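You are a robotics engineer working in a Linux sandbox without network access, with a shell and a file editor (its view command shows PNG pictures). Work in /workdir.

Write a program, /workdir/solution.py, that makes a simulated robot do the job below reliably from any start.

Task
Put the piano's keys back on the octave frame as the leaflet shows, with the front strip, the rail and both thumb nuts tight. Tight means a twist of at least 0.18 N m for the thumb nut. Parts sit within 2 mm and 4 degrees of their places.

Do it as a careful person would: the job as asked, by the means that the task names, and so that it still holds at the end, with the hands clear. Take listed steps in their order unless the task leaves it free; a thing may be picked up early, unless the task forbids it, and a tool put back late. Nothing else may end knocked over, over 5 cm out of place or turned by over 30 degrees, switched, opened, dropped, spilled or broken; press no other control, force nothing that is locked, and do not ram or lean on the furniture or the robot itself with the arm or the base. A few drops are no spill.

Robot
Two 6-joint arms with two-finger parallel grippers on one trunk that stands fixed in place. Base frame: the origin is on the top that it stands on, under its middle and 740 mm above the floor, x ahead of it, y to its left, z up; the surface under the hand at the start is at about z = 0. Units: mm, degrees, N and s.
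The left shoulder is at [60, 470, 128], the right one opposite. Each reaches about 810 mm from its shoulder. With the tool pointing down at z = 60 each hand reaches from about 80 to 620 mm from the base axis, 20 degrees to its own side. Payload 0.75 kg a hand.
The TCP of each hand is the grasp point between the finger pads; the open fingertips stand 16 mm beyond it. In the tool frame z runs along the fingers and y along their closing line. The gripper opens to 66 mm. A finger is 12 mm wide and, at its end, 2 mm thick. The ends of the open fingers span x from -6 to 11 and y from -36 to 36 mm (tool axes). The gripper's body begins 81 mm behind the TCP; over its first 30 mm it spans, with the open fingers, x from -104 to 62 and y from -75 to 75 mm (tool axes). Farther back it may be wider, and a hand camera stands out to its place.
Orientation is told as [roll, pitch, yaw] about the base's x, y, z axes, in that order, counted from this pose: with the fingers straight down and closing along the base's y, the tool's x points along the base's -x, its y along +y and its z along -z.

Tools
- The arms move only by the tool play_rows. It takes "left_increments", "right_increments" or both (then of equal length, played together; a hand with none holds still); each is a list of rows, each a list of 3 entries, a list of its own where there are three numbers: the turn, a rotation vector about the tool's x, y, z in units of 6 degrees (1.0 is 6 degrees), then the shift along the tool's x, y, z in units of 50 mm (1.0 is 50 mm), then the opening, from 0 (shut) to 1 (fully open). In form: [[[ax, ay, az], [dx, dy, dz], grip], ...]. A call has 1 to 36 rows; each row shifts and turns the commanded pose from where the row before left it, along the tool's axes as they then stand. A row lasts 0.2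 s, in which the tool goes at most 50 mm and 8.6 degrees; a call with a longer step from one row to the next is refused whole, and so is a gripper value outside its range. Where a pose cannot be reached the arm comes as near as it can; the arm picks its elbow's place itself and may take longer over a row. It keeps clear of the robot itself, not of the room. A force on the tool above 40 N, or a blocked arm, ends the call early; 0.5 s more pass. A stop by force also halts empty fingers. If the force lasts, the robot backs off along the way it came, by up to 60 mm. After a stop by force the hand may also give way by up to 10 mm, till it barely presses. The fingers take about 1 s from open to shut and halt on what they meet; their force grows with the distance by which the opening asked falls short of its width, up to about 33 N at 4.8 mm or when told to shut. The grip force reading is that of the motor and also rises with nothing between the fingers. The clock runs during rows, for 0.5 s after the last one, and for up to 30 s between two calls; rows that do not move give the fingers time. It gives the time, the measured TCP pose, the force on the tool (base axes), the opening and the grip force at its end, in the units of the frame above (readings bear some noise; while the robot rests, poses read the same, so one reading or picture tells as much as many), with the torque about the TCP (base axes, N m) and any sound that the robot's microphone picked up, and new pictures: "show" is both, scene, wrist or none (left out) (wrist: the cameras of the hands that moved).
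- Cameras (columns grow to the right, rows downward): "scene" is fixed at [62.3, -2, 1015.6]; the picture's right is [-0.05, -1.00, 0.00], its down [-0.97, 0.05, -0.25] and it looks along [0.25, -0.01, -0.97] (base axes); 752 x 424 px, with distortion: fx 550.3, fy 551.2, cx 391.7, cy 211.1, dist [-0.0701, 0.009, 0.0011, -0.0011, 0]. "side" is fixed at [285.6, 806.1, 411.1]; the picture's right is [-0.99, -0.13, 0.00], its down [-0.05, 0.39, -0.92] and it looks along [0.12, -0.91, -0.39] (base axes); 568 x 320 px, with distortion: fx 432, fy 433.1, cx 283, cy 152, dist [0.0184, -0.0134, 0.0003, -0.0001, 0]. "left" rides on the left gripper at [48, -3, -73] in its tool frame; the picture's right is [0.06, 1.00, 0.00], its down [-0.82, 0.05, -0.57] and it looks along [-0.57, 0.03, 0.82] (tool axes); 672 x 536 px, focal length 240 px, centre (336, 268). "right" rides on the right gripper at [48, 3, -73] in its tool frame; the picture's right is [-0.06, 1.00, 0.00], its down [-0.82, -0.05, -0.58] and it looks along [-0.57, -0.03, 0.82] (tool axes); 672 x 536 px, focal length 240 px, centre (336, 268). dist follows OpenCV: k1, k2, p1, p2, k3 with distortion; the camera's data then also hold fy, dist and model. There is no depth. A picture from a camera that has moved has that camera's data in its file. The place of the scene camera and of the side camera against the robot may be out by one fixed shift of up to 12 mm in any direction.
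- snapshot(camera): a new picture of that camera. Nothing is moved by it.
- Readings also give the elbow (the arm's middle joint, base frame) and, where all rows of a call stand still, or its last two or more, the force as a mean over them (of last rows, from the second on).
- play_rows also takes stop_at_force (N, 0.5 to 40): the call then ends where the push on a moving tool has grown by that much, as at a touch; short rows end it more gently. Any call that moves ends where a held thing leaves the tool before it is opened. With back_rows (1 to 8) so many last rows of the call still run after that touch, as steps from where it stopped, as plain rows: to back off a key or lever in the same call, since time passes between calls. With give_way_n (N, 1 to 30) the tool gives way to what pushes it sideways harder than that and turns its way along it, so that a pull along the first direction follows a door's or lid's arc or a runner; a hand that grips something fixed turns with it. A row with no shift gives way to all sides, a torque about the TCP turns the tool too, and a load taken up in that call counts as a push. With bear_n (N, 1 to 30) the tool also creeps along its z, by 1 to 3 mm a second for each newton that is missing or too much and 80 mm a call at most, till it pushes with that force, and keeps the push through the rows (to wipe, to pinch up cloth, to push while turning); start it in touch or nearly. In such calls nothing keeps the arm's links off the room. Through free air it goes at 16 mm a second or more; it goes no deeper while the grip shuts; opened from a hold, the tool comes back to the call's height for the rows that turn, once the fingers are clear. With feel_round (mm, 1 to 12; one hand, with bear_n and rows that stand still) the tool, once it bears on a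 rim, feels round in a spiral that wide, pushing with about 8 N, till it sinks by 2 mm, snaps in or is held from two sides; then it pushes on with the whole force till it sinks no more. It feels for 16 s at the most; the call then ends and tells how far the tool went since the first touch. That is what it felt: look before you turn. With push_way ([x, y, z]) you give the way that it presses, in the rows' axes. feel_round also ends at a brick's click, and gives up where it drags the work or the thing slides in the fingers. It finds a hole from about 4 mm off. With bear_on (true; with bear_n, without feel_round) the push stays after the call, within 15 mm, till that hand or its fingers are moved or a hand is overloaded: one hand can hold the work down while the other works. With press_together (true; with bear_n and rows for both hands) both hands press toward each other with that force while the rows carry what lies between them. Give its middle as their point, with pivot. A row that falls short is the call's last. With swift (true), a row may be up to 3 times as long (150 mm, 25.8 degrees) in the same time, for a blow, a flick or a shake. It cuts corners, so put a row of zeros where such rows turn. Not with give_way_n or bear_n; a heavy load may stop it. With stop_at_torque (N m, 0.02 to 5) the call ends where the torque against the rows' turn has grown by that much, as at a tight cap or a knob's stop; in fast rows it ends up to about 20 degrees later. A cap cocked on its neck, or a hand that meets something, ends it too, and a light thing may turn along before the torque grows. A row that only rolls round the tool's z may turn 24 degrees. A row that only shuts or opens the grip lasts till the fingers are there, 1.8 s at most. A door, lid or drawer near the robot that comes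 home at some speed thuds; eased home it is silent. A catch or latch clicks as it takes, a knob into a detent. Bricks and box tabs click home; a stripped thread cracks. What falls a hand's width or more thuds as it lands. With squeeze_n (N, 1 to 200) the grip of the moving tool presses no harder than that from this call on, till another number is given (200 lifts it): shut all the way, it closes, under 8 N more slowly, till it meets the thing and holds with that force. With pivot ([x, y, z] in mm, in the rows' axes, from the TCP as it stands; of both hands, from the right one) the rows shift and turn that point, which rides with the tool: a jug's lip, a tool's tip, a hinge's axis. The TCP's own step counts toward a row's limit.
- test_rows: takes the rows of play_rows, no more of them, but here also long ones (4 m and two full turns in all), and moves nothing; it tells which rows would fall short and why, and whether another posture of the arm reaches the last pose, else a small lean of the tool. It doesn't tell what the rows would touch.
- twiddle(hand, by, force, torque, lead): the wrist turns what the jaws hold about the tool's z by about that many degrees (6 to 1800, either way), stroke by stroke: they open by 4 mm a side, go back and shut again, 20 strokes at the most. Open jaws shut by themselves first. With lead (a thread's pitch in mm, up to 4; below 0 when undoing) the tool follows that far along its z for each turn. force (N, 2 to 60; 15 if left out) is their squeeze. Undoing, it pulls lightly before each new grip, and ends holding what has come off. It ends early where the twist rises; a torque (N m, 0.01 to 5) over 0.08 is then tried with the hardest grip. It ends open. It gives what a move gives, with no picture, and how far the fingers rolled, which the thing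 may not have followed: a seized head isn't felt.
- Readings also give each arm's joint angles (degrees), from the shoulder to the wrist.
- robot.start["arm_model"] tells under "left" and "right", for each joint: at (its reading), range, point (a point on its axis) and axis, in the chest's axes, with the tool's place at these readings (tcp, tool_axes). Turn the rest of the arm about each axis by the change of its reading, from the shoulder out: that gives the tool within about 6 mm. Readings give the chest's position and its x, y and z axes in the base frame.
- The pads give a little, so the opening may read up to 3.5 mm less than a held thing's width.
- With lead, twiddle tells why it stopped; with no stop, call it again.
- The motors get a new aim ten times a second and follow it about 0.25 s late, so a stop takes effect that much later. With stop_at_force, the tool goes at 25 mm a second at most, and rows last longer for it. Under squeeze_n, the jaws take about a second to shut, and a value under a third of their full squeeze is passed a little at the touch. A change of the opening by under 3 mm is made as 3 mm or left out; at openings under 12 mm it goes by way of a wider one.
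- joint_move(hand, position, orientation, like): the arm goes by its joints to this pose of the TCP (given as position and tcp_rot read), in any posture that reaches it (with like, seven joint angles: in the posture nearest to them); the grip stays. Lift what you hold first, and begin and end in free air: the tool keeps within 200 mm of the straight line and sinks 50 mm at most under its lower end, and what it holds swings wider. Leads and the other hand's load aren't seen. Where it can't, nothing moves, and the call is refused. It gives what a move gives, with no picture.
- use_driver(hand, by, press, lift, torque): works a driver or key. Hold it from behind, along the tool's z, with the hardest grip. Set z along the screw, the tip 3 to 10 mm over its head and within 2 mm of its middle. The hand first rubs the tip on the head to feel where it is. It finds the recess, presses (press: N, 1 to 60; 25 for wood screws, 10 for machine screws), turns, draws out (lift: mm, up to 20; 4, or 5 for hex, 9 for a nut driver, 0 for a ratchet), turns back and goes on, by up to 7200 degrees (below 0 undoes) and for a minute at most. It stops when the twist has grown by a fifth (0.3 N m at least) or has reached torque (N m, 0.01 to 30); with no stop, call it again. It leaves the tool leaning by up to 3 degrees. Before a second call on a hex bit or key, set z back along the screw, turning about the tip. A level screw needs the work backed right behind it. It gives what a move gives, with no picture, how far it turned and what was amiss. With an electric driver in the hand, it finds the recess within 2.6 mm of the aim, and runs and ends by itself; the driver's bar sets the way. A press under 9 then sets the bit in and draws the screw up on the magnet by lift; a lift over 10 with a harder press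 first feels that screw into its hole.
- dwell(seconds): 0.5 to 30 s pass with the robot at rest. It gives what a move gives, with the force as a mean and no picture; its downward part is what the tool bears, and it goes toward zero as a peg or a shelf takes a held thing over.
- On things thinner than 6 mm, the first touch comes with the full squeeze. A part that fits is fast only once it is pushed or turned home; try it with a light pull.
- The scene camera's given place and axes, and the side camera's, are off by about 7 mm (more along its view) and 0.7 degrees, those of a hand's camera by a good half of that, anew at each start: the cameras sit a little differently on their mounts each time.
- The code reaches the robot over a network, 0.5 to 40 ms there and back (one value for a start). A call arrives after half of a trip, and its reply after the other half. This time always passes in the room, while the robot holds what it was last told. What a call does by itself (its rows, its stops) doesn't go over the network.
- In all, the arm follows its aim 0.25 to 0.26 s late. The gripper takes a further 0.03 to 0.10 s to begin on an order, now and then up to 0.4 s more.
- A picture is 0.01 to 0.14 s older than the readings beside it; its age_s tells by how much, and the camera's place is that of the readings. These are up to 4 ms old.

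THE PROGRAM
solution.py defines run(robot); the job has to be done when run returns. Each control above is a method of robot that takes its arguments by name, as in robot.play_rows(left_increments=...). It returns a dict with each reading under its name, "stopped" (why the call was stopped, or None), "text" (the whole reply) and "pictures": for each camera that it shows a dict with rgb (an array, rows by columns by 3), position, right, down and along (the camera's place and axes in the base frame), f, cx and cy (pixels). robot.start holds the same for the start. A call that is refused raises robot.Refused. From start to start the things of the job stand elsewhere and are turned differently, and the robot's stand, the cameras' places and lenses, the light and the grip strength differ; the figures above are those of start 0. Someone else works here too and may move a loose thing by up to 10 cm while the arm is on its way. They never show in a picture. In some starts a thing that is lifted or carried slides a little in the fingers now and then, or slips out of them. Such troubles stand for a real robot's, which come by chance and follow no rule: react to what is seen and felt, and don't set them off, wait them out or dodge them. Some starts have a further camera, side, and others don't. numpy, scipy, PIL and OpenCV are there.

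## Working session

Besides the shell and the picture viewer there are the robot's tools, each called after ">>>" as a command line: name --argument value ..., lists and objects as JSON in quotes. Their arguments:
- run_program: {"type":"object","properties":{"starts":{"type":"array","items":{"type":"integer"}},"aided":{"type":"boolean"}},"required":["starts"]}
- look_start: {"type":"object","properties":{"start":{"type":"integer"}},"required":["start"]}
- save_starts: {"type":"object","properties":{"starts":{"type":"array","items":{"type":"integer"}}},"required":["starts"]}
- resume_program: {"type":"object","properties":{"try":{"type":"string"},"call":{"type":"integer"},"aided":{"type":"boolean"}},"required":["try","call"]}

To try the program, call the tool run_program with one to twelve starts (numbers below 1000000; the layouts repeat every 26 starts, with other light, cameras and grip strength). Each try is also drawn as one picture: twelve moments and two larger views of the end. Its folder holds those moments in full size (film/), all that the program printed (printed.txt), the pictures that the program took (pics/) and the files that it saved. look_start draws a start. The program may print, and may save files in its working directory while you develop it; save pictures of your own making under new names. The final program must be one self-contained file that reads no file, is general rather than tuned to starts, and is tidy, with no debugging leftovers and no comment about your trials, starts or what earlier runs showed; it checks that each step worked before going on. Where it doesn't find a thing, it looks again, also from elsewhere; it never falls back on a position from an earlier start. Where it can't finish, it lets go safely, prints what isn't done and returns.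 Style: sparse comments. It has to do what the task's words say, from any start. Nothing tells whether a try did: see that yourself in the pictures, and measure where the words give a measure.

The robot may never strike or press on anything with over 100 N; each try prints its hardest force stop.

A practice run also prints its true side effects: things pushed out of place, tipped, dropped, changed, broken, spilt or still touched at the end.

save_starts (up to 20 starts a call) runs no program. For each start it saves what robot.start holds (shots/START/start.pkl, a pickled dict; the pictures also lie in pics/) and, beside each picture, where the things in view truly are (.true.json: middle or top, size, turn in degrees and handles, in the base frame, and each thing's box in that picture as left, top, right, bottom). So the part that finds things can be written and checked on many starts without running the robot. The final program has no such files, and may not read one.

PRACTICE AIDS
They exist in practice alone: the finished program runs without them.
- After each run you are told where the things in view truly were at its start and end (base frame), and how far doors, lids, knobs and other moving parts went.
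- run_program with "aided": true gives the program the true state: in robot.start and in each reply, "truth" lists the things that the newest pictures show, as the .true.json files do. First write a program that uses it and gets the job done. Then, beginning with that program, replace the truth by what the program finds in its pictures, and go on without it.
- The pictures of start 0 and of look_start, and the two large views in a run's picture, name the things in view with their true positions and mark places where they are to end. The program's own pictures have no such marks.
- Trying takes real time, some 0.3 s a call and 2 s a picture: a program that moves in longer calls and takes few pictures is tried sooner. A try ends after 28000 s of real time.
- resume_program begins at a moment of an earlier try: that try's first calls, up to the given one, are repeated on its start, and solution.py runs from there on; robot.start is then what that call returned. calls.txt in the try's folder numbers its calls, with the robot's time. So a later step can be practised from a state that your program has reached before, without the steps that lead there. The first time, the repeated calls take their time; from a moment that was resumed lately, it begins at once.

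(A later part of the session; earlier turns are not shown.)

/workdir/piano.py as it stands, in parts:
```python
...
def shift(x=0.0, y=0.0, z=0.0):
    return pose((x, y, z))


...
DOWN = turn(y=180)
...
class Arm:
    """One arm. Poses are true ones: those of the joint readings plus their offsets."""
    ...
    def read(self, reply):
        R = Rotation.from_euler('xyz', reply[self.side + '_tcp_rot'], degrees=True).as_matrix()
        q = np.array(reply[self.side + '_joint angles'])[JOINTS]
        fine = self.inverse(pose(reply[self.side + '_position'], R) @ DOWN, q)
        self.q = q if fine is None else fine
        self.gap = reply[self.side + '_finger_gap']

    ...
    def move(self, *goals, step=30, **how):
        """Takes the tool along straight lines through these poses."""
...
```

>>> run_program --starts '[0,3,9,13]'

```text
start 0: the program ran to its end; ended at 144 s after 110 calls; force stops 0; side effects: none; picture: runs/012_start0/film.png
truly, at the start (base frame, mm): octave frame middle [302.0, -34.0, 48.0], turned -89.0 degrees; red-dot key middle [312.0, 281.0, 22.0], turned -89.0 degrees; black piano key middle [327.0, -292.0, 28.0], turned -89.0 degrees; orange-dot key middle [324.0, -194.0, 22.0], turned -89.0 degrees; black piano key middle [328.0, -334.0, 28.0], turned -89.0 degrees; yellow-dot key middle [315.0, 181.0, 22.0], turned -89.0 degrees; green-dot key middle [325.0, -244.0, 22.0], turned -89.0 degrees; black piano key middle [329.0, -376.0, 28.0], turned -89.0 degrees; blue-dot key middle [311.0, 331.0, 22.0], turned -89.0 degrees; black piano key middle [446.0, -275.0, 28.0], turned 1.0 degrees; purple-dot key middle [316.0, 131.0, 22.0], turned -89.0 degrees; black piano key middle [488.0, -274.0, 28.0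], turned 1.0 degrees; pink-dot key middle [314.0, 231.0, 22.0], turned -89.0 degrees; front strip middle [464.0, 234.0, 25.0], turned -89.0 degrees; key rail middle [470.0, -30.0, 19.0], turned -89.0 degrees; thumb nut middle [188.0, 263.0, 21.0], turned -89.0 degrees
truly, at the end (base frame, mm): octave frame middle [293.0, -62.0, 48.0], turned -85.0 degrees; red-dot key middle [312.0, 281.0, 22.0], turned -89.0 degrees; black piano key middle [327.0, -292.0, 28.0], turned -89.0 degrees; orange-dot key middle [324.0, -195.0, 22.0], turned -88.0 degrees; black piano key middle [328.0, -334.0, 28.0], turned -89.0 degrees; yellow-dot key middle [315.0, 181.0, 22.0], turned -89.0 degrees; green-dot key middle [325.0, -244.0, 22.0], turned -89.0 degrees; black piano key middle [329.0, -376.0, 28.0], turned -89.0 degrees; blue-dot key middle [311.0, 331.0, 22.0], turned -89.0 degrees; black piano key middle [446.0, -275.0, 28.0], turned 1.0 degrees; purple-dot key middle [316.0, 131.0, 22.0], turned -89.0 degrees; black piano key middle [488.0, -274.0, 28.0], turned 1.0 degrees; pink-dot key middle [314.0, 231.0, 22.0], turned -89.0 degrees; front strip middle [464.0, 234.0, 25.0], turned -89.0 degrees; key rail middle [470.0, -31.0, 19.0], turned -89.0 degrees; thumb nut middle [188.0, 263.0, 21.0], turned -89.0 degrees
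l back xy [1.2 0.8 0.3 0.3 0.5 1.1 0.9 0.2 0.6 1.7 0.8 0.6] fy 1.8 z 3.1
l back xy [0.7 0.5 1.  0.7 1.8 2.2 1.  0.3 0.5 1.1 0.3 1. ] fy 2.0 z 0.9
l back xy [2.5 0.4 1.3 0.7 0.7 0.9 0.3 0.7 1.1 1.5 0.5 0.7] fy 0.6 z 0.9
l back xy [2.6 1.5 2.2 1.5 0.8 1.1 2.  1.7 0.  0.1 1.2 1.2] fy 2.0 z 6.2
creep [-0.01  0.11 -0.05 -0.05  0.03  0.  ] [0.27 0.72 0.42 0.12 0.16 0.2 ]
r back xy [2.7 3.4 1.4 1.1 0.9 0.9 0.6 0.4 0.2 0.5 1.6 1.9] fy 1.5 z 2.3
r back xy [0.7 1.1 1.5 0.7 0.3 0.3 1.  0.8 0.8 1.4 0.4 0.9] fy 1.3 z 0.7
r back xy [2.9 0.7 0.3 0.8 0.4 0.4 0.6 0.  0.7 0.6 1.6 0.8] fy 1.3 z 2.3
r back xy [2.3 0.8 0.6 0.4 0.5 0.7 1.1 0.2 0.3 0.5 0.2 1.1] fy 1.0 z 2.9
creep [-0.    0.02  0.08 -0.04 -0.01  0.  ] [0.24 0.68 0.42 0.04 0.05 0.33]

start 3: the program ran to its end; ended at 144 s after 110 calls; force stops 0; side effects: none; picture: runs/012_start3/film.png
truly, at the start (base frame, mm): octave frame middle [311.0, 25.0, 48.0], turned -91.0 degrees; red-dot key middle [334.0, 339.0, 22.0], turned -91.0 degrees; black piano key middle [326.0, -233.0, 28.0], turned -91.0 degrees; orange-dot key middle [326.0, -135.0, 22.0], turned -91.0 degrees; black piano key middle [325.0, -275.0, 28.0], turned -91.0 degrees; yellow-dot key middle [332.0, 239.0, 22.0], turned -91.0 degrees; green-dot key middle [325.0, -185.0, 22.0], turned -91.0 degrees; black piano key middle [324.0, -317.0, 28.0], turned -91.0 degrees; blue-dot key middle [335.0, 389.0, 22.0], turned -91.0 degrees; black piano key middle [445.0, -221.0, 28.0], turned -1.0 degrees; purple-dot key middle [332.0, 189.0, 22.0], turned -91.0 degrees; black piano key middle [487.0, -222.0, 28.0], turned -1.0 degrees; pink-dot key middle [333.0, 289.0, 22.0], turned -91.0 degrees; front strip middle [483.0, 287.0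, 25.0], turned -91.0 degrees; key rail middle [479.0, 22.0, 19.0], turned -91.0 degrees; thumb nut middle [198.0, 339.0, 21.0], turned -131.0 degrees
truly, at the end (base frame, mm): octave frame middle [309.0, 26.0, 48.0], turned -91.0 degrees; red-dot key middle [334.0, 339.0, 22.0], turned -91.0 degrees; black piano key middle [326.0, -233.0, 28.0], turned -91.0 degrees; orange-dot key middle [348.0, -114.0, 22.0], turned -93.0 degrees; black piano key middle [325.0, -275.0, 28.0], turned -91.0 degrees; yellow-dot key middle [332.0, 239.0, 22.0], turned -91.0 degrees; green-dot key middle [325.0, -185.0, 22.0], turned -91.0 degrees; black piano key middle [324.0, -317.0, 28.0], turned -91.0 degrees; blue-dot key middle [335.0, 389.0, 22.0], turned -91.0 degrees; black piano key middle [445.0, -221.0, 28.0], turned -1.0 degrees; purple-dot key middle [332.0, 189.0, 22.0], turned -91.0 degrees; black piano key middle [487.0, -222.0, 28.0], turned -1.0 degrees; pink-dot key middle [333.0, 289.0, 22.0], turned -91.0 degrees; front strip middle [483.0, 287.0, 25.0], turned -91.0 degrees; key rail middle [479.0, 22.0, 19.0], turned -91.0 degrees; thumb nut middle [198.0, 339.0, 21.0], turned -131.0 degrees
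l back xy [3.3 0.8 1.1 0.2 0.4 0.6 0.2 0.3 1.6 1.3 0.3 0.2] fy 1.5 z 1.2
l back xy [1.8 2.2 1.3 2.3 1.7 1.  0.1 0.8 0.4 0.9 1.4 1.7] fy 2.2 z 2.9
l back xy [1.2 0.3 0.6 1.  1.3 0.8 0.7 0.5 2.4 0.7 0.8 0.7] fy 1.8 z 2.5
l back xy [0.6 0.8 0.5 0.7 0.8 1.1 0.6 1.1 1.4 0.8 0.5 0.4] fy 1.5 z 3.0
creep [ 0.    0.04  0.09 -0.   -0.12  0.  ] [0.31 0.69 0.47 0.13 0.03 0.24]
r back xy [3.1 1.6 1.1 1.  0.6 0.9 1.  1.1 0.5 0.5 0.2 0.4] fy 0.7 z 5.8
r back xy [1.6 1.  1.1 0.9 2.  0.4 0.7 1.3 1.5 1.  0.4 1.4] fy 1.9 z 3.0
r back xy [0.6 1.  0.3 0.8 0.1 0.8 0.3 0.2 1.2 0.5 0.8 0.4] fy 1.0 z 2.1
r back xy [1.4 2.7 1.3 0.6 1.  1.2 0.9 0.2 0.7 1.3 1.3 1.5] fy 2.0 z 2.2
creep [ 0.01  0.04 -0.   -0.04  0.05  0.02] [0.25 0.65 0.48 0.04 0.11 0.27]

start 9: the program ran to its end; ended at 143 s after 110 calls; force stops 0; side effects: none; picture: runs/012_start9/film.png
truly, at the start (base frame, mm): octave frame middle [301.0, -18.0, 48.0], turned -93.0 degrees; red-dot key middle [332.0, 296.0, 22.0], turned -93.0 degrees; black piano key middle [308.0, -277.0, 28.0], turned -92.0 degrees; orange-dot key middle [312.0, -179.0, 22.0], turned -93.0 degrees; black piano key middle [306.0, -319.0, 28.0], turned -92.0 degrees; yellow-dot key middle [328.0, 196.0, 22.0], turned -93.0 degrees; green-dot key middle [309.0, -229.0, 22.0], turned -93.0 degrees; black piano key middle [305.0, -361.0, 28.0], turned -92.0 degrees; blue-dot key middle [334.0, 346.0, 22.0], turned -93.0 degrees; black piano key middle [428.0, -268.0, 28.0], turned -2.0 degrees; purple-dot key middle [326.0, 146.0, 22.0], turned -93.0 degrees; black piano key middle [470.0, -270.0, 28.0], turned -2.0 degrees; pink-dot key middle [330.0, 246.0, 22.0], turned -93.0 degrees; front strip middle [480.0, 239.0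, 25.0], turned -93.0 degrees; key rail middle [468.0, -26.0, 19.0], turned -93.0 degrees; thumb nut middle [207.0, 286.0, 21.0], turned -93.0 degrees
truly, at the end (base frame, mm): octave frame middle [294.0, 17.0, 48.0], turned -96.0 degrees; red-dot key middle [332.0, 296.0, 22.0], turned -93.0 degrees; black piano key middle [308.0, -277.0, 28.0], turned -93.0 degrees; orange-dot key middle [312.0, -179.0, 22.0], turned -93.0 degrees; black piano key middle [306.0, -319.0, 28.0], turned -93.0 degrees; yellow-dot key middle [328.0, 196.0, 22.0], turned -93.0 degrees; green-dot key middle [309.0, -229.0, 22.0], turned -93.0 degrees; black piano key middle [305.0, -361.0, 28.0], turned -93.0 degrees; blue-dot key middle [334.0, 346.0, 22.0], turned -93.0 degrees; black piano key middle [428.0, -268.0, 28.0], turned -3.0 degrees; purple-dot key middle [326.0, 151.0, 22.0], turned -96.0 degrees; black piano key middle [470.0, -270.0, 28.0], turned -3.0 degrees; pink-dot key middle [330.0, 246.0, 22.0], turned -93.0 degrees; front strip middle [480.0, 239.0, 25.0], turned -93.0 degrees; key rail middle [468.0, -25.0, 19.0], turned -93.0 degrees; thumb nut middle [207.0, 286.0, 21.0], turned -93.0 degrees
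l back xy [0.8 0.8 1.3 0.4 0.4 0.5 1.  0.2 0.5 0.7 0.6 0.6] fy 0.8 z 1.5
l back xy [0.8 0.5 0.9 0.6 1.2 0.5 0.6 0.8 0.5 0.7 1.2 0.5] fy 0.9 z 1.3
l back xy [1.1 1.4 0.7 0.6 0.4 0.2 0.2 0.8 0.4 0.9 0.9 0.7] fy 0.8 z 2.4
l back xy [1.5 1.3 0.8 2.1 1.9 1.1 0.5 0.9 0.8 0.7 0.7 0.5] fy 1.2 z 3.4
creep [ 0.02  0.07 -0.02 -0.05  0.03 -0.07] [0.31 0.66 0.43 0.16 0.1  0.27]
r back xy [3.1 0.7 0.8 0.1 0.1 1.3 1.8 0.6 0.2 0.4 1.  0.4] fy 1.4 z 1.8
r back xy [1.1 1.3 0.6 0.8 0.6 0.7 0.9 0.8 0.2 1.  0.3 0.8] fy 0.8 z 1.5
r back xy [0.9 0.8 0.3 0.8 0.7 0.4 1.  0.2 0.3 1.5 1.9 1.7] fy 2.1 z 4.0
r back xy [1.8 0.6 0.7 0.6 1.1 0.2 0.4 0.5 0.5 0.7 0.4 0.3] fy 0.7 z 2.3
creep [-0.03 -0.01  0.27 -0.04 -0.17 -0.02] [0.27 0.56 0.43 0.12 0.06 0.23]

start 13: the program ran to its end; ended at 145 s after 110 calls; force stops 0; side effects: none; picture: runs/012_start13/film.png
truly, at the start (base frame, mm): octave frame middle [266.0, 24.0, 48.0], turned -96.0 degrees; red-dot key middle [316.0, 336.0, 22.0], turned -96.0 degrees; black piano key middle [259.0, -235.0, 28.0], turned -96.0 degrees; orange-dot key middle [268.0, -137.0, 22.0], turned -96.0 degrees; black piano key middle [255.0, -276.0, 28.0], turned -96.0 degrees; yellow-dot key middle [306.0, 236.0, 22.0], turned -96.0 degrees; green-dot key middle [263.0, -187.0, 22.0], turned -96.0 degrees; black piano key middle [251.0, -318.0, 28.0], turned -96.0 degrees; blue-dot key middle [321.0, 385.0, 22.0], turned -96.0 degrees; black piano key middle [379.0, -233.0, 28.0], turned -6.0 degrees; purple-dot key middle [301.0, 186.0, 22.0], turned -96.0 degrees; black piano key middle [421.0, -237.0, 28.0], turned -6.0 degrees; pink-dot key middle [311.0, 286.0, 22.0], turned -96.0 degrees; front strip middle [460.0, 271.0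, 25.0], turned -96.0 degrees; key rail middle [433.0, 7.0, 19.0], turned -96.0 degrees; thumb nut middle [190.0, 333.0, 21.0], turned -96.0 degrees
truly, at the end (base frame, mm): octave frame middle [266.0, 24.0, 48.0], turned -96.0 degrees; red-dot key middle [316.0, 336.0, 22.0], turned -96.0 degrees; black piano key middle [259.0, -235.0, 28.0], turned -96.0 degrees; orange-dot key middle [268.0, -137.0, 22.0], turned -96.0 degrees; black piano key middle [255.0, -276.0, 28.0], turned -96.0 degrees; yellow-dot key middle [306.0, 236.0, 22.0], turned -96.0 degrees; green-dot key middle [263.0, -187.0, 22.0], turned -96.0 degrees; black piano key middle [251.0, -318.0, 28.0], turned -96.0 degrees; blue-dot key middle [321.0, 385.0, 22.0], turned -96.0 degrees; black piano key middle [379.0, -233.0, 28.0], turned -6.0 degrees; purple-dot key middle [301.0, 186.0, 22.0], turned -96.0 degrees; black piano key middle [421.0, -237.0, 28.0], turned -6.0 degrees; pink-dot key middle [311.0, 286.0, 22.0], turned -96.0 degrees; front strip middle [460.0, 271.0, 25.0], turned -96.0 degrees; key rail middle [433.0, 7.0, 19.0], turned -96.0 degrees; thumb nut middle [190.0, 333.0, 21.0], turned -96.0 degrees
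l back xy [2.9 1.1 1.3 1.  1.6 3.8 0.8 1.4 0.9 1.1 0.3 0.5] fy 4.3 z 3.6
l back xy [3.1 0.7 0.8 0.6 1.5 0.7 1.3 1.3 1.  0.8 1.  0.3] fy 1.5 z 1.8
l back xy [1.8 0.6 1.5 1.1 0.5 1.  0.6 0.6 0.8 0.6 1.2 0.9] fy 1.5 z 1.6
l back xy [1.1 1.7 0.7 0.5 0.5 0.3 0.4 0.5 0.5 1.2 1.  1.6] fy 1.6 z 2.9
creep [-0.04  0.04  0.07  0.04  0.03 -0.04] [0.33 0.66 0.46 0.11 0.13 0.3 ]
r back xy [2.8 0.8 0.3 0.8 0.2 1.4 0.7 0.1 0.1 0.2 1.2 0.6] fy 1.3 z 3.1
r back xy [0.9 0.5 0.6 1.  1.3 0.8 0.5 0.8 0.2 0.2 0.5 0.3] fy 0.7 z 2.1
r back xy [0.3 0.6 0.6 0.6 0.6 0.5 0.6 1.5 1.  0.5 0.6 0.6] fy 0.9 z 2.6
r back xy [1.9 0.8 0.4 0.4 0.5 0.3 0.2 0.8 0.2 0.7 1.5 1.2] fy 1.9 z 2.2
creep [ 0.01  0.09 -0.04 -0.04  0.05  0.02] [0.22 0.67 0.42 0.11 0.07 0.23]
```

```bash
cd /workdir; cat > tmp/f.py <<'E'
import pickle,numpy as np
np.set_printoptions(precision=2,suppress=True,linewidth=220,floatmode='fixed')
log=pickle.load(open('runs/012_start13/log.pkl','rb'))
for side,trial,z,q0,c0,q,c,lag,e in log[:24]:
    print(z,'dc',c-c0,'dq',q-q0,'e',c-q,'err',e[0])
E
python tmp/f.py
```

```text
100 dc [-0.96  0.76  3.29  0.27 -4.54 -1.11] dq [-0.25  1.35  1.62 -0.15 -3.89 -0.17] e [-0.46  0.16  0.42  0.62 -0.21 -0.75] err [ 2.52 -1.39  0.29]
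85 dc [-0.18  0.45  2.41  0.80 -2.79 -0.49] dq [-0.42  0.46  2.02  1.07 -2.42 -0.82] e [-0.22  0.15  0.81  0.35 -0.59 -0.41] err [ 1.09 -0.09  0.06]
78 dc [ 0.71  0.35  0.90 -0.33 -1.28  0.87] dq [-0.02  0.14  1.01 -0.00 -1.52 -0.02] e [ 0.50  0.35  0.70  0.02 -0.35  0.48] err [ 1.26 -0.10  1.15]
75 dc [ 0.11  0.13  0.52 -0.06 -0.71  0.11] dq [ 0.29  0.45  0.13 -0.56 -0.33  0.47] e [ 0.32  0.03  1.09  0.52 -0.73  0.12] err [ 0.97 -0.23  0.30]
75 dc [-0.31 -0.92 -0.13  0.19  0.90 -0.74] dq [ 0.01 -0.08  0.31  0.18  0.24 -0.25] e [-0.00 -0.81  0.65  0.52 -0.06 -0.37] err [-0.98  1.28 -1.20]
75 dc [-0.19  0.00 -1.72  0.04 -0.77  0.82] dq [-0.01  0.05 -0.88  0.04 -0.34  0.58] e [-0.18 -0.86 -0.19  0.53 -0.50 -0.13] err [ 2.06 -3.19  3.59]
72 dc [ 0.23  1.23  1.96 -0.22 -0.26 -0.78] dq [-0.04  0.03  1.38 -0.04 -0.60 -0.72] e [ 0.08  0.34  0.39  0.35 -0.16 -0.19] err [-0.32  0.73 -1.00]
69 dc [-0.21  0.10  0.37  0.31 -0.74  0.60] dq [-0.02  0.02  0.50  0.26 -0.71  0.29] e [-0.11  0.42  0.27  0.39 -0.19  0.12] err [-1.03  1.02 -0.75]
66 dc [-0.08  0.18  0.27 -0.20 -0.60 -0.60] dq [ 0.05  0.27  0.07 -0.15 -0.31 -0.00] e [-0.23  0.33  0.46  0.34 -0.48 -0.48] err [-0.70  0.60 -0.10]
66 dc [-0.07  0.08 -1.19  0.09  0.22  0.01] dq [-0.02  0.19 -0.51 -0.03  0.19 -0.01] e [-0.28  0.22 -0.22  0.46 -0.44 -0.46] err [ 0.53 -0.94  1.05]
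62 dc [ 0.27  0.32  1.37 -0.03 -0.59  0.22] dq [ 0.03  0.22  0.64 -0.12 -0.69  0.07] e [-0.04  0.33  0.51  0.55 -0.34 -0.31] err [0.04 0.33 0.15]
58 dc [-0.21  0.25  0.39  0.07 -0.73 -0.21] dq [-0.05  0.23  0.42  0.06 -0.73 -0.07] e [-0.20  0.35  0.48  0.56 -0.34 -0.45] err [0.23 0.40 0.25]
100 dc [ 0.02  1.15  3.84 -0.44 -5.25  0.27] dq [ 0.09  1.41  2.51 -0.75 -4.83  0.43] e [ 0.36  0.26  0.57  0.55 -0.39  0.24] err [ 2.50 -1.75  0.79]
85 dc [-0.63  0.55  2.03  0.45 -2.25 -0.67] dq [ 0.01  0.46  2.26  0.26 -2.56 -0.04] e [-0.27  0.36  0.34  0.74 -0.07 -0.39] err [ 0.60 -0.44 -0.05]
78 dc [ 0.01  0.36  0.71  0.12 -0.95 -0.06] dq [-0.00  0.29  0.79  0.32 -1.02  0.01] e [-0.26  0.42  0.25  0.54 -0.01 -0.46] err [-0.70 -0.32  0.00]
75 dc [-0.05  0.18  0.30 -0.15 -0.46 -0.07] dq [-0.01  0.30  0.03 -0.02 -0.11 -0.00] e [-0.30  0.30  0.53  0.41 -0.37 -0.53] err [-0.63 -0.15  0.15]
75 dc [ 0.13 -0.34 -0.20 -0.09  0.09 -0.02] dq [ 0.00  0.06 -0.04 -0.13  0.38  0.04] e [-0.17 -0.10  0.37  0.45 -0.66 -0.59] err [-0.86  1.19 -0.30]
75 dc [ 0.05 -0.21 -0.28  0.01 -0.09 -0.03] dq [-0.02  0.04 -0.02  0.07 -0.32 -0.44] e [-0.10 -0.35  0.11  0.39 -0.42 -0.18] err [-0.36 -0.61 -0.35]
72 dc [ 0.06  0.81  0.64 -0.02 -0.50  0.71] dq [ 0.01  0.27  0.09 -0.12 -0.56  0.34] e [-0.04  0.19  0.67  0.50 -0.37  0.19] err [ 0.63 -1.10  0.15]
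69 dc [ 0.09  0.16  0.32  0.07 -0.35 -0.31] dq [-0.02  0.35  0.07  0.04 -0.28  0.17] e [ 0.07  0.01  0.92  0.54 -0.44 -0.29] err [ 0.82 -0.97 -0.30]
66 dc [ 0.26 -0.31  0.30 -0.11 -0.32 -0.25] dq [ 0.00 -0.01  0.32 -0.14 -0.28 -0.06] e [ 0.32 -0.29  0.90  0.57 -0.49 -0.49] err [ 0.95 -0.28  1.35]
66 dc [-0.09 -0.43  0.17  0.15 -0.14 -0.06] dq [-0.01  0.01  0.56  0.12 -0.39 -0.15] e [ 0.25 -0.73  0.50  0.59 -0.24 -0.40] err [-0.13  0.81 -1.85]
62 dc [-0.12  1.00  0.45  0.05 -0.76  0.24] dq [ 0.02 -0.06  0.66  0.22 -0.95  0.05] e [ 0.11  0.33  0.29  0.43 -0.05 -0.21] err [-0.93  0.42 -0.65]
58 dc [-0.35  0.20  0.47 -0.11 -0.81 -0.32] dq [-0.09  0.30  0.15  0.00 -0.45 -0.19] e [-0.15  0.22  0.60  0.32 -0.41 -0.34] err [-0.04  0.27  0.05]
```

```bash
cd /workdir; sed -n 1,60p runs/008_start0/solution.py; cut -c1-200 runs/008_start0/printed.txt | head -70
```

```text
import sys; sys.path.insert(0,'/workdir')
from ex import *
from kin import *
np.set_printoptions(precision=2,suppress=True,linewidth=200)
def run(robot):
    A=Arm(robot,'right');K=Kin(robot.start,'right');D=rpy([0,0,0]);S='right';out=[]
    robot.play_rows(left_increments=[[[0,0,0],[0,.6,0],1]]*6)
    def q(o): return K.ik(pose(o[S+'_position'],rpy(o[S+'_tcp_rot'])),np.array(o[S+'_joint angles'])[J6])
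    def path(qs,tag):
        rows=[]
        for x in qs:
            T=K.fk(x)[0];rows.append([list(Rot.from_matrix(A.R.T@T[:3,:3]).as_rotvec(degrees=True)/6),list(A.R.T@(T[:3,3]-A.p)/50),1]);A.p=T[:3,3];A.R=T[:3,:3]
        o=robot.play_rows(right_increments=rows)
        out.append((tag,qs[-1],q(o),np.array(o[S+'_joint angles'])[J6],o[S+'_position'],o[S+'_force'],o[S+'_torque']));return o
    o=A.go([300,-50,110],D);q0=K.ik(pose(A.p,A.R),q(o));print(q0,q(o))
    for j,amp in enumerate([.15,.2,.25,.2,.2,.2]):
        for a in list(range(1,9))+list(range(7,-9,-1))+list(range(-7,1)):
            path([q0+np.eye(6)[j]*a*amp],f'j{j}')
    rng=np.random.default_rng(0)
    for k in range(16):
        t=q0+rng.normal(size=6)*.7
        if k%2: qs=[t+np.array([1,1.5,2,1,1,1])*a*(-1)**i for i,a in enumerate(np.linspace(1,0,16))]
        else: qs=[t+np.array([1,1.5,2,1,1,1])*a*(-1)**(i//2) for i,a in enumerate(np.linspace(1,0,30))]
        path(qs,'dither')
    for k in range(3):
        o=robot.dwell(seconds=2);print(o['right_position'],o['right_tcp_rot'],o['right_force'])
    pickle.dump((q0,out),open('log.pkl','wb'))
right cmd [300. -50. 110.] [0. 0. 0.] got [298.3, -54.1, 109.1] [-0.6, 0.1, 0.2] F [-3.6, -7.5, -0.6] 66.0 None 4.5 [] []
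[60.25 27.07 74.15  0.04 78.8  60.19] [60.27 26.61 75.08 -0.17 78.9  60.06]
Traceback (most recent call last):
  File "solution.py", line 24, in run
    path(qs,'dither')
    ~~~~^^^^^^^^^^^^^
  File "solution.py", line 13, in path
    o=robot.play_rows(right_increments=rows)
Refused: row 3 steps farther than a row can; nothing moved
```

```bash
cd /workdir; sed -n 1,60p runs/009_start0/solution.py; cut -c1-200 runs/009_start0/printed.txt | head -50
```

```text
import sys; sys.path.insert(0,'/workdir')
from ex import *
from kin import *
np.set_printoptions(precision=2,suppress=True,linewidth=200)
def run(robot):
    A=Arm(robot,'right');K=Kin(robot.start,'right');D=rpy([0,0,0]);S='right';out=[]
    robot.play_rows(left_increments=[[[0,0,0],[0,.6,0],1]]*6)
    def q(o): return K.ik(pose(o[S+'_position'],rpy(o[S+'_tcp_rot'])),np.array(o[S+'_joint angles'])[J6])
    def path(qs,tag):
        rows=[]
        for x in qs:
            T=K.fk(x)[0];rows.append([list(Rot.from_matrix(A.R.T@T[:3,:3]).as_rotvec(degrees=True)/6),list(A.R.T@(T[:3,3]-A.p)/50),1]);A.p=T[:3,3];A.R=T[:3,:3]
        o=robot.play_rows(right_increments=rows)
        out.append((tag,np.array(qs),q(o),np.array(o[S+'_joint angles'])[J6],o[S+'_position'],o[S+'_force'],o[S+'_torque'],o['t']));return o
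    o=A.go([300,-50,130],D);q0=K.ik(pose(A.p,A.R),q(o));print(q0,q(o))
    for j,amp in enumerate([.15,.2,.3,.15,.15,.15]):
        for a in list(range(1,9))+list(range(7,-9,-1))+list(range(-7,1)):
            path([q0+np.eye(6)[j]*a*amp],f'j{j}')
    pickle.dump((q0,out),open('log.pkl','wb'))
    rng=np.random.default_rng(0)
    for k in range(16):
        t=q0+rng.normal(size=6)*.5
        path([t],'plain')
        am=np.array([.6,1,-1.5,.5,.5,.5])
        if k%2: qs=[t+am*a*(-1)**i for i,a in enumerate(np.linspace(1,0,16))]
        else: qs=[t+am*a*(-1)**(i//2) for i,a in enumerate(np.linspace(1,0,30))]
        try: path(qs,'dither')
        except robot.Refused as e: print(e);break
    for k in range(3):
        o=robot.dwell(seconds=2);print(o['right_position'],o['right_tcp_rot'],o['right_force'])
    pickle.dump((q0,out),open('log.pkl','wb'))
right cmd [300. -50. 130.] [0. 0. 0.] got [298.5, -54.1, 129.1] [-0.7, -0.1, 0.2] F [-3.9, -8.0, -1.2] 66.0 None 4.5 [] []
[60.25 26.36 71.43  0.04 82.22 60.2 ] [60.34 25.89 72.38 -0.4  82.31 60.15]
[302.4, -50.1, 121.8] [-1.4, -0.3, -0.5] [-0.6, -2.1, -0.3]
[302.5, -50.1, 121.8] [-1.4, -0.3, -0.6] [-1.1, -2.3, -1.2]
[302.5, -50.1, 121.8] [-1.4, -0.3, -0.6] [-0.9, -1.3, -0.2]
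```

```bash
cd /workdir; cat > tmp/f.py <<'E'
import pickle,numpy as np,cv2
np.set_printoptions(precision=2,suppress=True,linewidth=220,floatmode='fixed')
q0,out=pickle.load(open('runs/009_start0/log.pkl','rb'))
out=[o for o in out if o[0][0]=='j']
C=np.array([o[1][-1]-q0 for o in out]);Q=np.array([o[2]-q0 for o in out])
im=np.full((900,1400,3),255,'u1')
for j in range(6):
    for A,c in((C,(200,0,0)),(Q,(0,0,220))):
        cv2.polylines(im,[np.c_[np.arange(len(A))*7.2,75+150*j-A[:,j]*(50 if j!=2 and j!=1 else 28)].astype('i4')],False,c,1,cv2.LINE_AA)
cv2.imwrite('tmp/a.png',im)
E
python tmp/f.py; sed -n 1,40p runs/010_start3/solution.py; head -40 runs/010_start3/printed.txt | cut -c1-170
```

```text
import sys; sys.path.insert(0,'/workdir')
from ex import *
from kin import *
np.set_printoptions(precision=2,suppress=True,linewidth=200)
def run(robot):
    A=Arm(robot,'right');K=Kin(robot.start,'right');D=rpy([0,0,0]);S='right';out=[]
    robot.play_rows(left_increments=[[[0,0,0],[0,.6,0],1]]*6)
    def q(o): return K.ik(pose(o[S+'_position'],rpy(o[S+'_tcp_rot'])),np.array(o[S+'_joint angles'])[J6])
    def rec(tag,o,c): 
        out.append((tag,c,q(o),np.array(o[S+'_joint angles'])[J6],o[S+'_position'],o[S+'_force'],o[S+'_torque'],o['t']));print(tag,o['t'],c-q0,q(o)-c,o[S+'_position'],o[S+'_tcp_rot'],o[S+'_torque'])
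    def path(qs,tag,**kw):
        rows=[]
        for x in qs:
            T=K.fk(x)[0];rows.append([list(Rot.from_matrix(A.R.T@T[:3,:3]).as_rotvec(degrees=True)/6),list(A.R.T@(T[:3,3]-A.p)/50),1]);A.p=T[:3,3];A.R=T[:3,:3]
        o=robot.play_rows(right_increments=rows,**kw);rec(tag,o,qs[-1]);return o
    o=A.go([300,-50,130],D);q0=K.ik(pose(A.p,A.R),q(o));print(q0,q(o))
    for k in range(10): rec('dwell',robot.dwell(seconds=.5),q0)
    for k in range(12): rec('still',robot.play_rows(right_increments=[[[0,0,0],[0,0,0],1]]),q0)
    for k in range(8): rec('still5',robot.play_rows(right_increments=[[[0,0,0],[0,0,0],1]]*5),q0)
    for k in range(8): rec('other',robot.play_rows(left_increments=[[[0,0,0],[0,0.1*(-1)**k,0],1]]),q0)
    for k in range(12): path([q0+.001*(k+1)],'tiny')
    for k in range(8): rec('dwell',robot.dwell(seconds=.5),q0)
    for k in range(24): path([K.ik(pose([300,-50,130-1.5*k],D),q0)],'down')
    for rep in range(8):
        path([K.ik(pose([300,-50,z],D),q0) for z in np.linspace(100,140,4)],'up')
        path([K.ik(pose([300,-50,z],D),q0) for z in np.linspace(140,115,6)],'dn1')
        path([K.ik(pose([300,-50,z],D),q0) for z in np.linspace(115,107,5)],'dn2')
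    pickle.dump((q0,out),open('log.pkl','wb'))
    L=Arm(robot,'left');L.p=L.p+[0,180,0]
    A.go([200,-60,125],D)
    for yaw in(90,-90):
      for x in(130,110,100,90,80,70):
        R=rpy([0,0,yaw]);rv=Rot.from_matrix(A.R.T@R).as_rotvec(degrees=True)
        rows=[[list(rv/6),[0,0,0],.5],[[0,0,0],list(R.T@([x,0,125]-A.p)/50),.5],[[0,0,0],[0,0,2],.5]]
        print(yaw,x,robot.test_rows(right_increments=rows)['text'])
    for g in(1,.8,.6,.45,.3,.18,0):
        if g==1: A.go([110,-250,60],D)
        A.grip(g);A.snap(g)
    pickle.dump(LOG,open('log2.pkl','wb'))
right cmd [300. -50. 130.] [0. 0. 0.] got [300.4, -50.7, 136.0] [0.5, -0.4, 0.2] F [0.4, 0.9, 2.4] 66.0 None 3.5 [] []
[60.27 26.38 71.36  0.04 82.28 60.2 ] [60.23 25.65 71.39 -0.06 82.35 59.97]
dwell 4.5 [0. 0. 0. 0. 0. 0.] [-0.03 -0.68 -0.02 -0.15  0.15 -0.21] [300.4, -50.8, 135.8] [0.4, -0.4, 0.2] [-0.05, 0.07, 0.06]
dwell 5.5 [0. 0. 0. 0. 0. 0.] [-0.06 -0.66  0.01 -0.06  0.15 -0.25] [300.3, -50.9, 135.5] [0.4, -0.3, 0.2] [-0.05, 0.04, 0.07]
dwell 6.6 [0. 0. 0. 0. 0. 0.] [-0.07 -0.73  0.1  -0.06  0.13 -0.26] [300.2, -51.2, 135.6] [0.4, -0.3, 0.2] [-0.03, 0.06, 0.06]
dwell 7.6 [0. 0. 0. 0. 0. 0.] [-0.05 -0.68  0.06 -0.11  0.21 -0.24] [300.2, -51.3, 135.4] [0.3, -0.3, 0.2] [-0.05, 0.09, 0.05]
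dwell 8.6 [0. 0. 0. 0. 0. 0.] [-0.04 -0.68  0.11 -0.11  0.17 -0.23] [300.1, -51.3, 135.2] [0.3, -0.3, 0.2] [-0.03, 0.04, 0.08]
dwell 9.6 [0. 0. 0. 0. 0. 0.] [-0.05 -0.69  0.2  -0.11  0.08 -0.23] [300.1, -51.4, 134.8] [0.3, -0.3, 0.2] [-0.06, 0.06, 0.06]
dwell 10.6 [0. 0. 0. 0. 0. 0.] [-0.04 -0.7   0.24 -0.11  0.04 -0.22] [300.0, -51.4, 134.6] [0.3, -0.3, 0.2] [0.01, 0.0, 0.08]
dwell 11.7 [0. 0. 0. 0. 0. 0.] [-0.02 -0.63  0.15 -0.16  0.15 -0.2 ] [300.0, -51.4, 134.5] [0.2, -0.3, 0.2] [0.01, 0.03, 0.11]
dwell 12.7 [0. 0. 0. 0. 0. 0.] [-0.02 -0.62  0.18 -0.16  0.12 -0.2 ] [300.0, -51.4, 134.3] [0.2, -0.3, 0.2] [0.02, 0.0, 0.12]
dwell 13.7 [0. 0. 0. 0. 0. 0.] [-0.   -0.58  0.14 -0.16  0.12 -0.18] [300.0, -51.2, 134.2] [0.2, -0.3, 0.2] [-0.02, 0.05, 0.04]
still 14.4 [0. 0. 0. 0. 0. 0.] [-0.   -0.58  0.15 -0.16  0.1  -0.18] [300.0, -51.2, 134.1] [0.2, -0.3, 0.2] [0.03, 0.04, 0.06]
still 15.2 [0. 0. 0. 0. 0. 0.] [-0.   -0.58  0.17 -0.16  0.09 -0.18] [300.0, -51.2, 134.0] [0.2, -0.3, 0.2] [-0.03, 0.03, 0.07]
still 15.9 [0. 0. 0. 0. 0. 0.] [-0.   -0.57  0.18 -0.16  0.07 -0.18] [300.0, -51.2, 133.9] [0.2, -0.3, 0.2] [0.03, 0.06, 0.08]
still 16.6 [0. 0. 0. 0. 0. 0.] [-0.04 -0.54  0.12 -0.07  0.14 -0.23] [300.0, -51.2, 133.9] [0.2, -0.2, 0.2] [-0.02, 0.05, 0.08]
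still 17.3 [0. 0. 0. 0. 0. 0.] [-0.03 -0.54  0.15 -0.07  0.12 -0.22] [299.9, -51.2, 133.8] [0.2, -0.2, 0.2] [-0.01, 0.03, 0.08]
still 18.1 [0. 0. 0. 0. 0. 0.] [-0.03 -0.54  0.17 -0.07  0.1  -0.22] [299.9, -51.2, 133.7] [0.2, -0.2, 0.2] [0.0, 0.07, 0.06]
still 18.8 [0. 0. 0. 0. 0. 0.] [-0.01 -0.55  0.2  -0.12  0.16 -0.19] [299.7, -51.5, 133.6] [0.1, -0.2, 0.2] [0.01, 0.03, 0.1]
still 19.5 [0. 0. 0. 0. 0. 0.] [-0.01 -0.55  0.22 -0.12  0.15 -0.19] [299.7, -51.5, 133.5] [0.1, -0.2, 0.2] [0.0, 0.02, 0.09]
still 20.2 [0. 0. 0. 0. 0. 0.] [-0.01 -0.55  0.22 -0.12  0.15 -0.19] [299.7, -51.5, 133.5] [0.1, -0.2, 0.2] [0.03, 0.04, 0.06]
still 21.0 [0. 0. 0. 0. 0. 0.] [ 0.   -0.56  0.25 -0.12  0.12 -0.18] [299.6, -51.5, 133.4] [0.1, -0.2, 0.2] [0.0, 0.05, 0.06]
still 21.7 [0. 0. 0. 0. 0. 0.] [ 0.   -0.55  0.26 -0.12  0.1  -0.18] [299.6, -51.5, 133.3] [0.1, -0.2, 0.2] [-0.02, 0.03, 0.06]
still 22.4 [0. 0. 0. 0. 0. 0.] [ 0.   -0.55  0.26 -0.12  0.1  -0.18] [299.6, -51.5, 133.3] [0.1, -0.2, 0.2] [0.04, 0.01, 0.07]
still5 23.9 [0. 0. 0. 0. 0. 0.] [ 0.   -0.55  0.29 -0.12  0.07 -0.18] [299.6, -51.5, 133.1] [0.1, -0.2, 0.2] [0.06, 0.03, 0.04]
still5 25.5 [0. 0. 0. 0. 0. 0.] [ 0.01 -0.5   0.25 -0.12  0.06 -0.18] [299.7, -51.3, 132.9] [0.1, -0.2, 0.2] [0.03, 0.02, 0.07]
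still5 27.0 [0. 0. 0. 0. 0. 0.] [ 0.01 -0.49  0.26 -0.12  0.05 -0.18] [299.7, -51.3, 132.8] [0.1, -0.2, 0.2] [0.0, 0.03, 0.03]
still5 28.5 [0. 0. 0. 0. 0. 0.] [ 0.03 -0.42  0.17 -0.17  0.16 -0.15] [299.7, -51.3, 132.7] [0.0, -0.2, 0.2] [0.03, -0.01, 0.05]
still5 30.1 [0. 0. 0. 0. 0. 0.] [ 0.03 -0.4   0.17 -0.17  0.13 -0.14] [299.7, -51.2, 132.5] [0.0, -0.2, 0.2] [0.04, 0.04, 0.04]
still5 31.6 [0. 0. 0. 0. 0. 0.] [ 0.04 -0.41  0.2  -0.17  0.11 -0.13] [299.6, -51.2, 132.4] [0.0, -0.2, 0.2] [0.04, 0.02, 0.04]
still5 33.1 [0. 0. 0. 0. 0. 0.] [ 0.05 -0.46  0.31 -0.18  0.05 -0.13] [299.4, -51.4, 132.3] [0.0, -0.2, 0.2] [0.03, -0.01, 0.07]
still5 34.6 [0. 0. 0. 0. 0. 0.] [ 0.05 -0.46  0.33 -0.18  0.04 -0.13] [299.4, -51.4, 132.2] [0.0, -0.2, 0.2] [-0.03, -0.01, 0.04]
other 35.4 [0. 0. 0. 0. 0. 0.] [ 0.05 -0.46  0.33 -0.18  0.04 -0.13] [299.4, -51.4, 132.2] [0.0, -0.2, 0.2] [0.02, 0.0, 0.04]
other 36.1 [0. 0. 0. 0. 0. 0.] [ 0.05 -0.46  0.34 -0.18  0.02 -0.13] [299.4, -51.4, 132.1] [0.0, -0.2, 0.2] [0.03, 0.03, 0.07]
other 36.8 [0. 0. 0. 0. 0. 0.] [ 0.05 -0.46  0.34 -0.18  0.02 -0.13] [299.4, -51.4, 132.1] [0.0, -0.2, 0.2] [-0.02, 0.01, 0.04]
other 37.5 [0. 0. 0. 0. 0. 0.] [ 0.05 -0.46  0.34 -0.18  0.02 -0.13] [299.4, -51.4, 132.1] [0.0, -0.2, 0.2] [-0.03, 0.05, 0.03]
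other 38.3 [0. 0. 0. 0. 0. 0.] [ 0.05 -0.46  0.35 -0.18  0.   -0.13] [299.4, -51.4, 132.0] [0.0, -0.2, 0.2] [0.0, 0.01, 0.04]
other 39.0 [0. 0. 0. 0. 0. 0.] [ 0.06 -0.47  0.37 -0.18 -0.01 -0.12] [299.3, -51.4, 132.0] [0.0, -0.2, 0.2] [0.0, 0.0, 0.02]
other 39.7 [0. 0. 0. 0. 0. 0.] [ 0.06 -0.46  0.39 -0.18 -0.02 -0.11] [299.3, -51.4, 131.9] [0.0, -0.2, 0.2] [-0.02, 0.01, 0.05]
other 40.4 [0. 0. 0. 0. 0. 0.] [ 0.06 -0.46  0.39 -0.18 -0.02 -0.11] [299.3, -51.4, 131.9] [0.0, -0.2, 0.2] [0.01, 0.03, 0.08]
```

View /workdir/tmp/a.png

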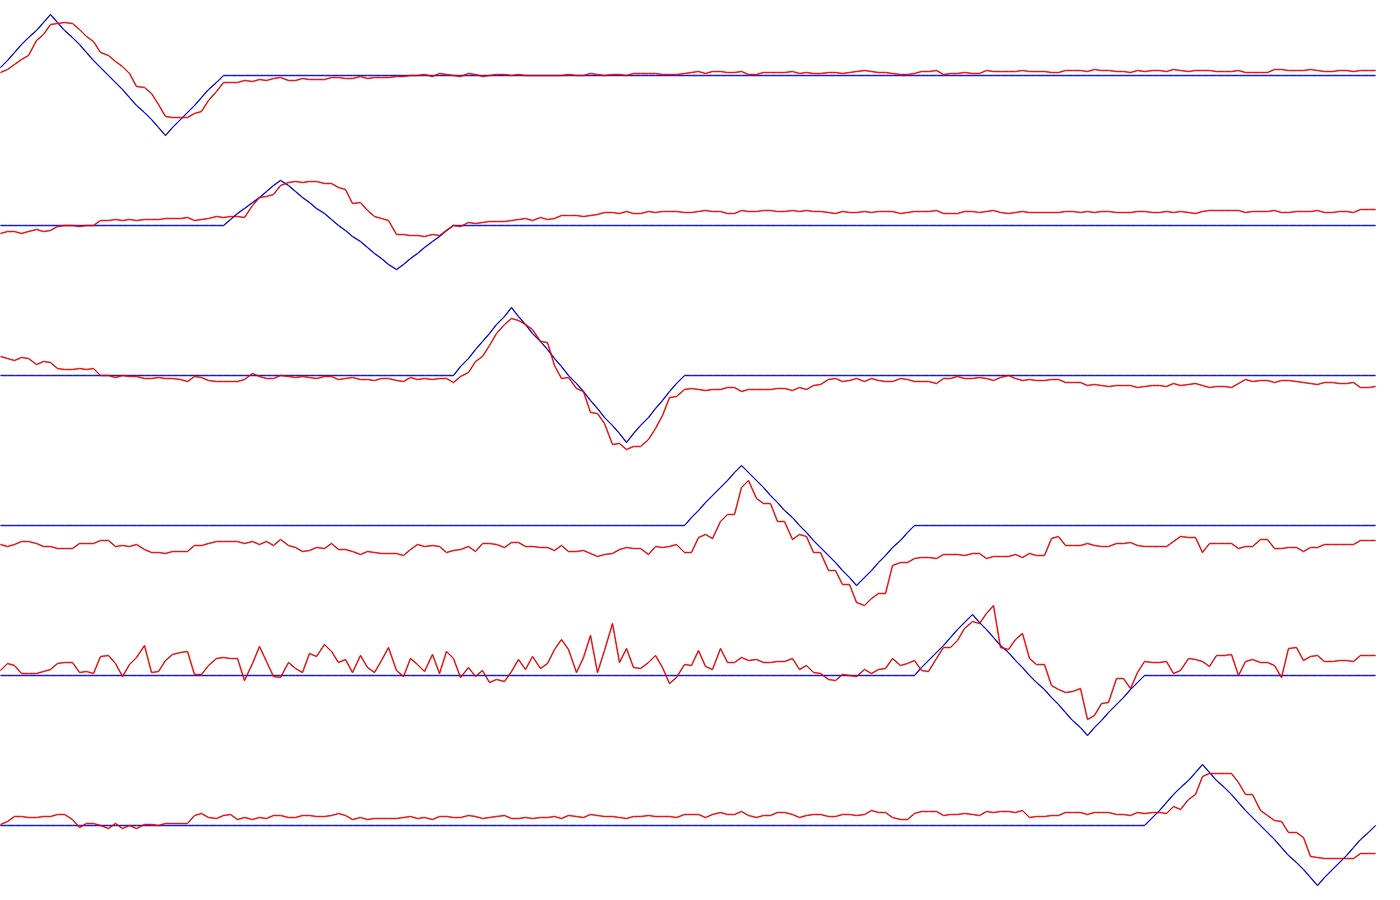

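```bash
cd /workdir; grep -E '^(tiny|down|dn2)' runs/010_start3/printed.txt | sed -E 's/^([a-z0-9]+) [0-9.]+ \[[^]]*\]/\1/; s/\[[^]]*\]$//' | cut -c1-120
```

```text
tiny [ 0.06 -0.46  0.39 -0.18 -0.02 -0.12] [299.3, -51.4, 131.9] [0.0, -0.2, 0.2] 
tiny [ 0.06 -0.46  0.4  -0.18 -0.04 -0.12] [299.3, -51.4, 131.8] [0.0, -0.2, 0.2] 
tiny [ 0.08 -0.4   0.29 -0.23  0.08 -0.09] [299.3, -51.4, 131.8] [-0.1, -0.2, 0.2] 
tiny [ 0.08 -0.4   0.29 -0.23  0.08 -0.09] [299.3, -51.4, 131.8] [-0.1, -0.2, 0.2] 
tiny [ 0.08 -0.35  0.24 -0.23  0.08 -0.09] [299.4, -51.2, 131.6] [-0.1, -0.2, 0.2] 
tiny [ 0.08 -0.35  0.24 -0.23  0.08 -0.09] [299.4, -51.2, 131.6] [-0.1, -0.2, 0.2] 
tiny [ 0.08 -0.35  0.24 -0.23  0.07 -0.09] [299.4, -51.2, 131.6] [-0.1, -0.2, 0.2] 
tiny [ 0.08 -0.35  0.25 -0.23  0.06 -0.09] [299.4, -51.2, 131.5] [-0.1, -0.2, 0.2] 
tiny [ 0.07 -0.35  0.25 -0.23  0.05 -0.1 ] [299.4, -51.2, 131.5] [-0.1, -0.2, 0.2] 
tiny [ 0.04 -0.31  0.19 -0.15  0.13 -0.14] [299.4, -51.2, 131.5] [-0.1, -0.1, 0.2] 
tiny [ 0.04 -0.31  0.21 -0.15  0.11 -0.14] [299.4, -51.2, 131.4] [-0.1, -0.1, 0.2] 
tiny [ 0.05 -0.32  0.22 -0.15  0.1  -0.14] [299.3, -51.2, 131.4] [-0.1, -0.1, 0.2] 
down [ 0.06 -0.28  0.25 -0.14  0.07 -0.02] [299.3, -51.1, 131.1] [-0.1, -0.1, 0.1] 
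down [ 0.06 -0.33  0.03 -0.14  0.33 -0.02] [299.3, -51.1, 131.1] [-0.1, -0.1, 0.1] 
down [ 0.07 -0.45 -0.12 -0.16  0.25 -0.01] [299.8, -50.3, 131.4] [0.2, -0.3, 0.1] 
down [ 0.1  -0.28 -0.43 -0.2   0.25  0.03] [300.3, -49.1, 130.1] [0.3, -0.4, 0.1] 
down [ 0.09 -0.36 -0.56 -0.19  0.23  0.01] [300.7, -48.6, 129.9] [0.5, -0.5, 0.1] 
down [ 0.09 -0.26 -0.63 -0.24  0.3   0.02] [300.9, -48.6, 128.0] [0.4, -0.5, 0.1] 
down [ 0.11 -0.34 -0.64 -0.24  0.39  0.05] [300.6, -48.7, 127.2] [0.4, -0.5, 0.1] 
down [ 0.08 -0.28 -0.86 -0.15  0.59 -0.  ] [300.7, -48.5, 126.3] [0.4, -0.4, 0.1] 
down [ 0.08 -0.32 -0.71 -0.15  0.49 -0.  ] [300.6, -48.7, 124.4] [0.4, -0.4, 0.1] 
down [ 0.08 -0.14 -0.97 -0.2   0.65  0.01] [301.0, -48.3, 122.7] [0.3, -0.4, 0.1] 
down [ 0.08 -0.23 -0.56 -0.15  0.24  0.  ] [300.7, -48.5, 119.8] [0.4, -0.4, 0.1] 
down [ 0.07 -0.26 -0.55 -0.15  0.26 -0.  ] [300.7, -48.6, 118.5] [0.4, -0.4, 0.1] 
down [ 0.1  -0.17 -0.72 -0.24  0.3   0.04] [301.1, -48.1, 117.2] [0.4, -0.5, 0.1] 
down [ 0.09 -0.23 -0.56 -0.24  0.19  0.03] [301.0, -48.4, 115.3] [0.4, -0.5, 0.1] 
down [ 0.06 -0.23 -0.67 -0.15  0.36 -0.01] [300.9, -48.4, 114.4] [0.4, -0.4, 0.1] 
down [ 0.05 -0.32 -0.54 -0.15  0.32 -0.02] [300.8, -48.8, 113.0] [0.4, -0.4, 0.1] 
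down [ 0.07 -0.29 -0.58 -0.2   0.41  0.01] [300.7, -48.9, 111.4] [0.3, -0.4, 0.1] 
down [ 0.05 -0.19 -0.88 -0.15  0.52 -0.02] [301.2, -48.1, 110.6] [0.4, -0.4, 0.1] 
down [ 0.05 -0.24 -0.88 -0.15  0.57 -0.02] [301.1, -48.2, 109.5] [0.4, -0.4, 0.1] 
down [ 0.06 -0.31 -0.6  -0.15  0.37 -0.01] [300.8, -48.6, 107.2] [0.4, -0.4, 0.1] 
down [ 0.06 -0.34 -0.74 -0.19  0.4  -0.  ] [301.2, -48.2, 106.7] [0.5, -0.5, 0.1] 
down [ 0.06 -0.16 -0.91 -0.2   0.61  0.01] [301.2, -48.2, 104.5] [0.3, -0.4, 0.1] 
down [ 0.06 -0.15 -0.84 -0.15  0.45 -0.01] [301.2, -47.9, 102.6] [0.4, -0.4, 0.1] 
down [ 0.08 -0.21 -0.73 -0.2   0.48  0.03] [300.9, -48.4, 101.0] [0.3, -0.4, 0.1] 
dn2 [ 0.09 -0.21 -0.81 -0.24  0.42  0.03] [301.2, -48.1, 112.9] [0.4, -0.5, 0.1] 
dn2 [ 0.06 -0.15 -0.71 -0.2   0.4  -0.01] [301.1, -48.5, 111.9] [0.3, -0.4, 0.1] 
dn2 [ 0.04 -0.07 -0.72 -0.16  0.47 -0.03] [301.0, -48.7, 111.3] [0.2, -0.3, 0.1] 
dn2 [ 0.07 -0.17 -0.64 -0.24  0.21  0.01] [301.3, -48.2, 111.7] [0.4, -0.5, 0.1] 
dn2 [ 0.01 -0.02 -1.   -0.2   0.56 -0.05] [301.8, -48.1, 112.3] [0.3, -0.4, 0.1] 
dn2 [ 0.05  0.03 -0.52 -0.21  0.25 -0.01] [301.0, -48.9, 109.4] [0.1, -0.3, 0.1] 
dn2 [ 0.01 -0.03 -0.87 -0.2   0.44 -0.05] [301.7, -48.2, 111.7] [0.3, -0.4, 0.1] 
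dn2 [ 0.03 -0.01 -0.83 -0.15  0.3  -0.05] [301.6, -47.8, 111.4] [0.4, -0.4, 0.1] 
```

```bash
cd /workdir; cat > solution.py <<'E'
import sys,pickle; sys.path.insert(0,'/workdir')
from piano import *
np.set_printoptions(precision=2,suppress=True,linewidth=200,floatmode='fixed')
def run(robot):
    L,a=[Arm(robot,s) for s in('left','right')];log={}
    L.move(shift(220,330,200)@DOWN);a.move(shift(300,-70,200)@DOWN)
    Z=[[0,0,0],[0,0,0],1]
    def S(x=0,y=0,z=0): return [[0,0,0],[x/50,y/50,z/50],1]
    def series(tag,f,n=12,**kw):
        Q=[];P=[]
        for i in range(n):
            o=robot.play_rows(right_increments=f((-1)**i),**kw);a.read(o);Q.append(a.q);P.append(o['right_position'])
        log[tag]=(np.array(Q),np.array(P));k=2 if n==12 else 6
        print(tag,np.diff(Q[k:],axis=0).std(0)/1.41,np.diff(P[k:],axis=0).std(0)/1.41)
    series('still',lambda s:[Z])
    series('.01',lambda s:[S(.01*s)])
    series('.1',lambda s:[S(.1*s)])
    series('.1+3',lambda s:[S(.1*s),Z,Z,Z])
    series('still',lambda s:[Z])
    for tag,rows,kw in(('ramp1',[S(z=1.5)],{}),('ramp1+3',[S(z=1.5),Z,Z,Z],{}),('ramp5',[S(z=.3)]*5,{}),('ramptail',[S(z=1.4),S(z=.09),S(z=.01)],{}),('rampstop',[S(z=1.5)],dict(stop_at_force=35)),('rampswift',[S(z=1.5)],dict(swift=True))):
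        series(tag,lambda s:rows,n=20,**kw);robot.play_rows(right_increments=[S(z=-15)]*2)
    pickle.dump(log,open('log.pkl','wb'))
E
```

```text
(no output)
```

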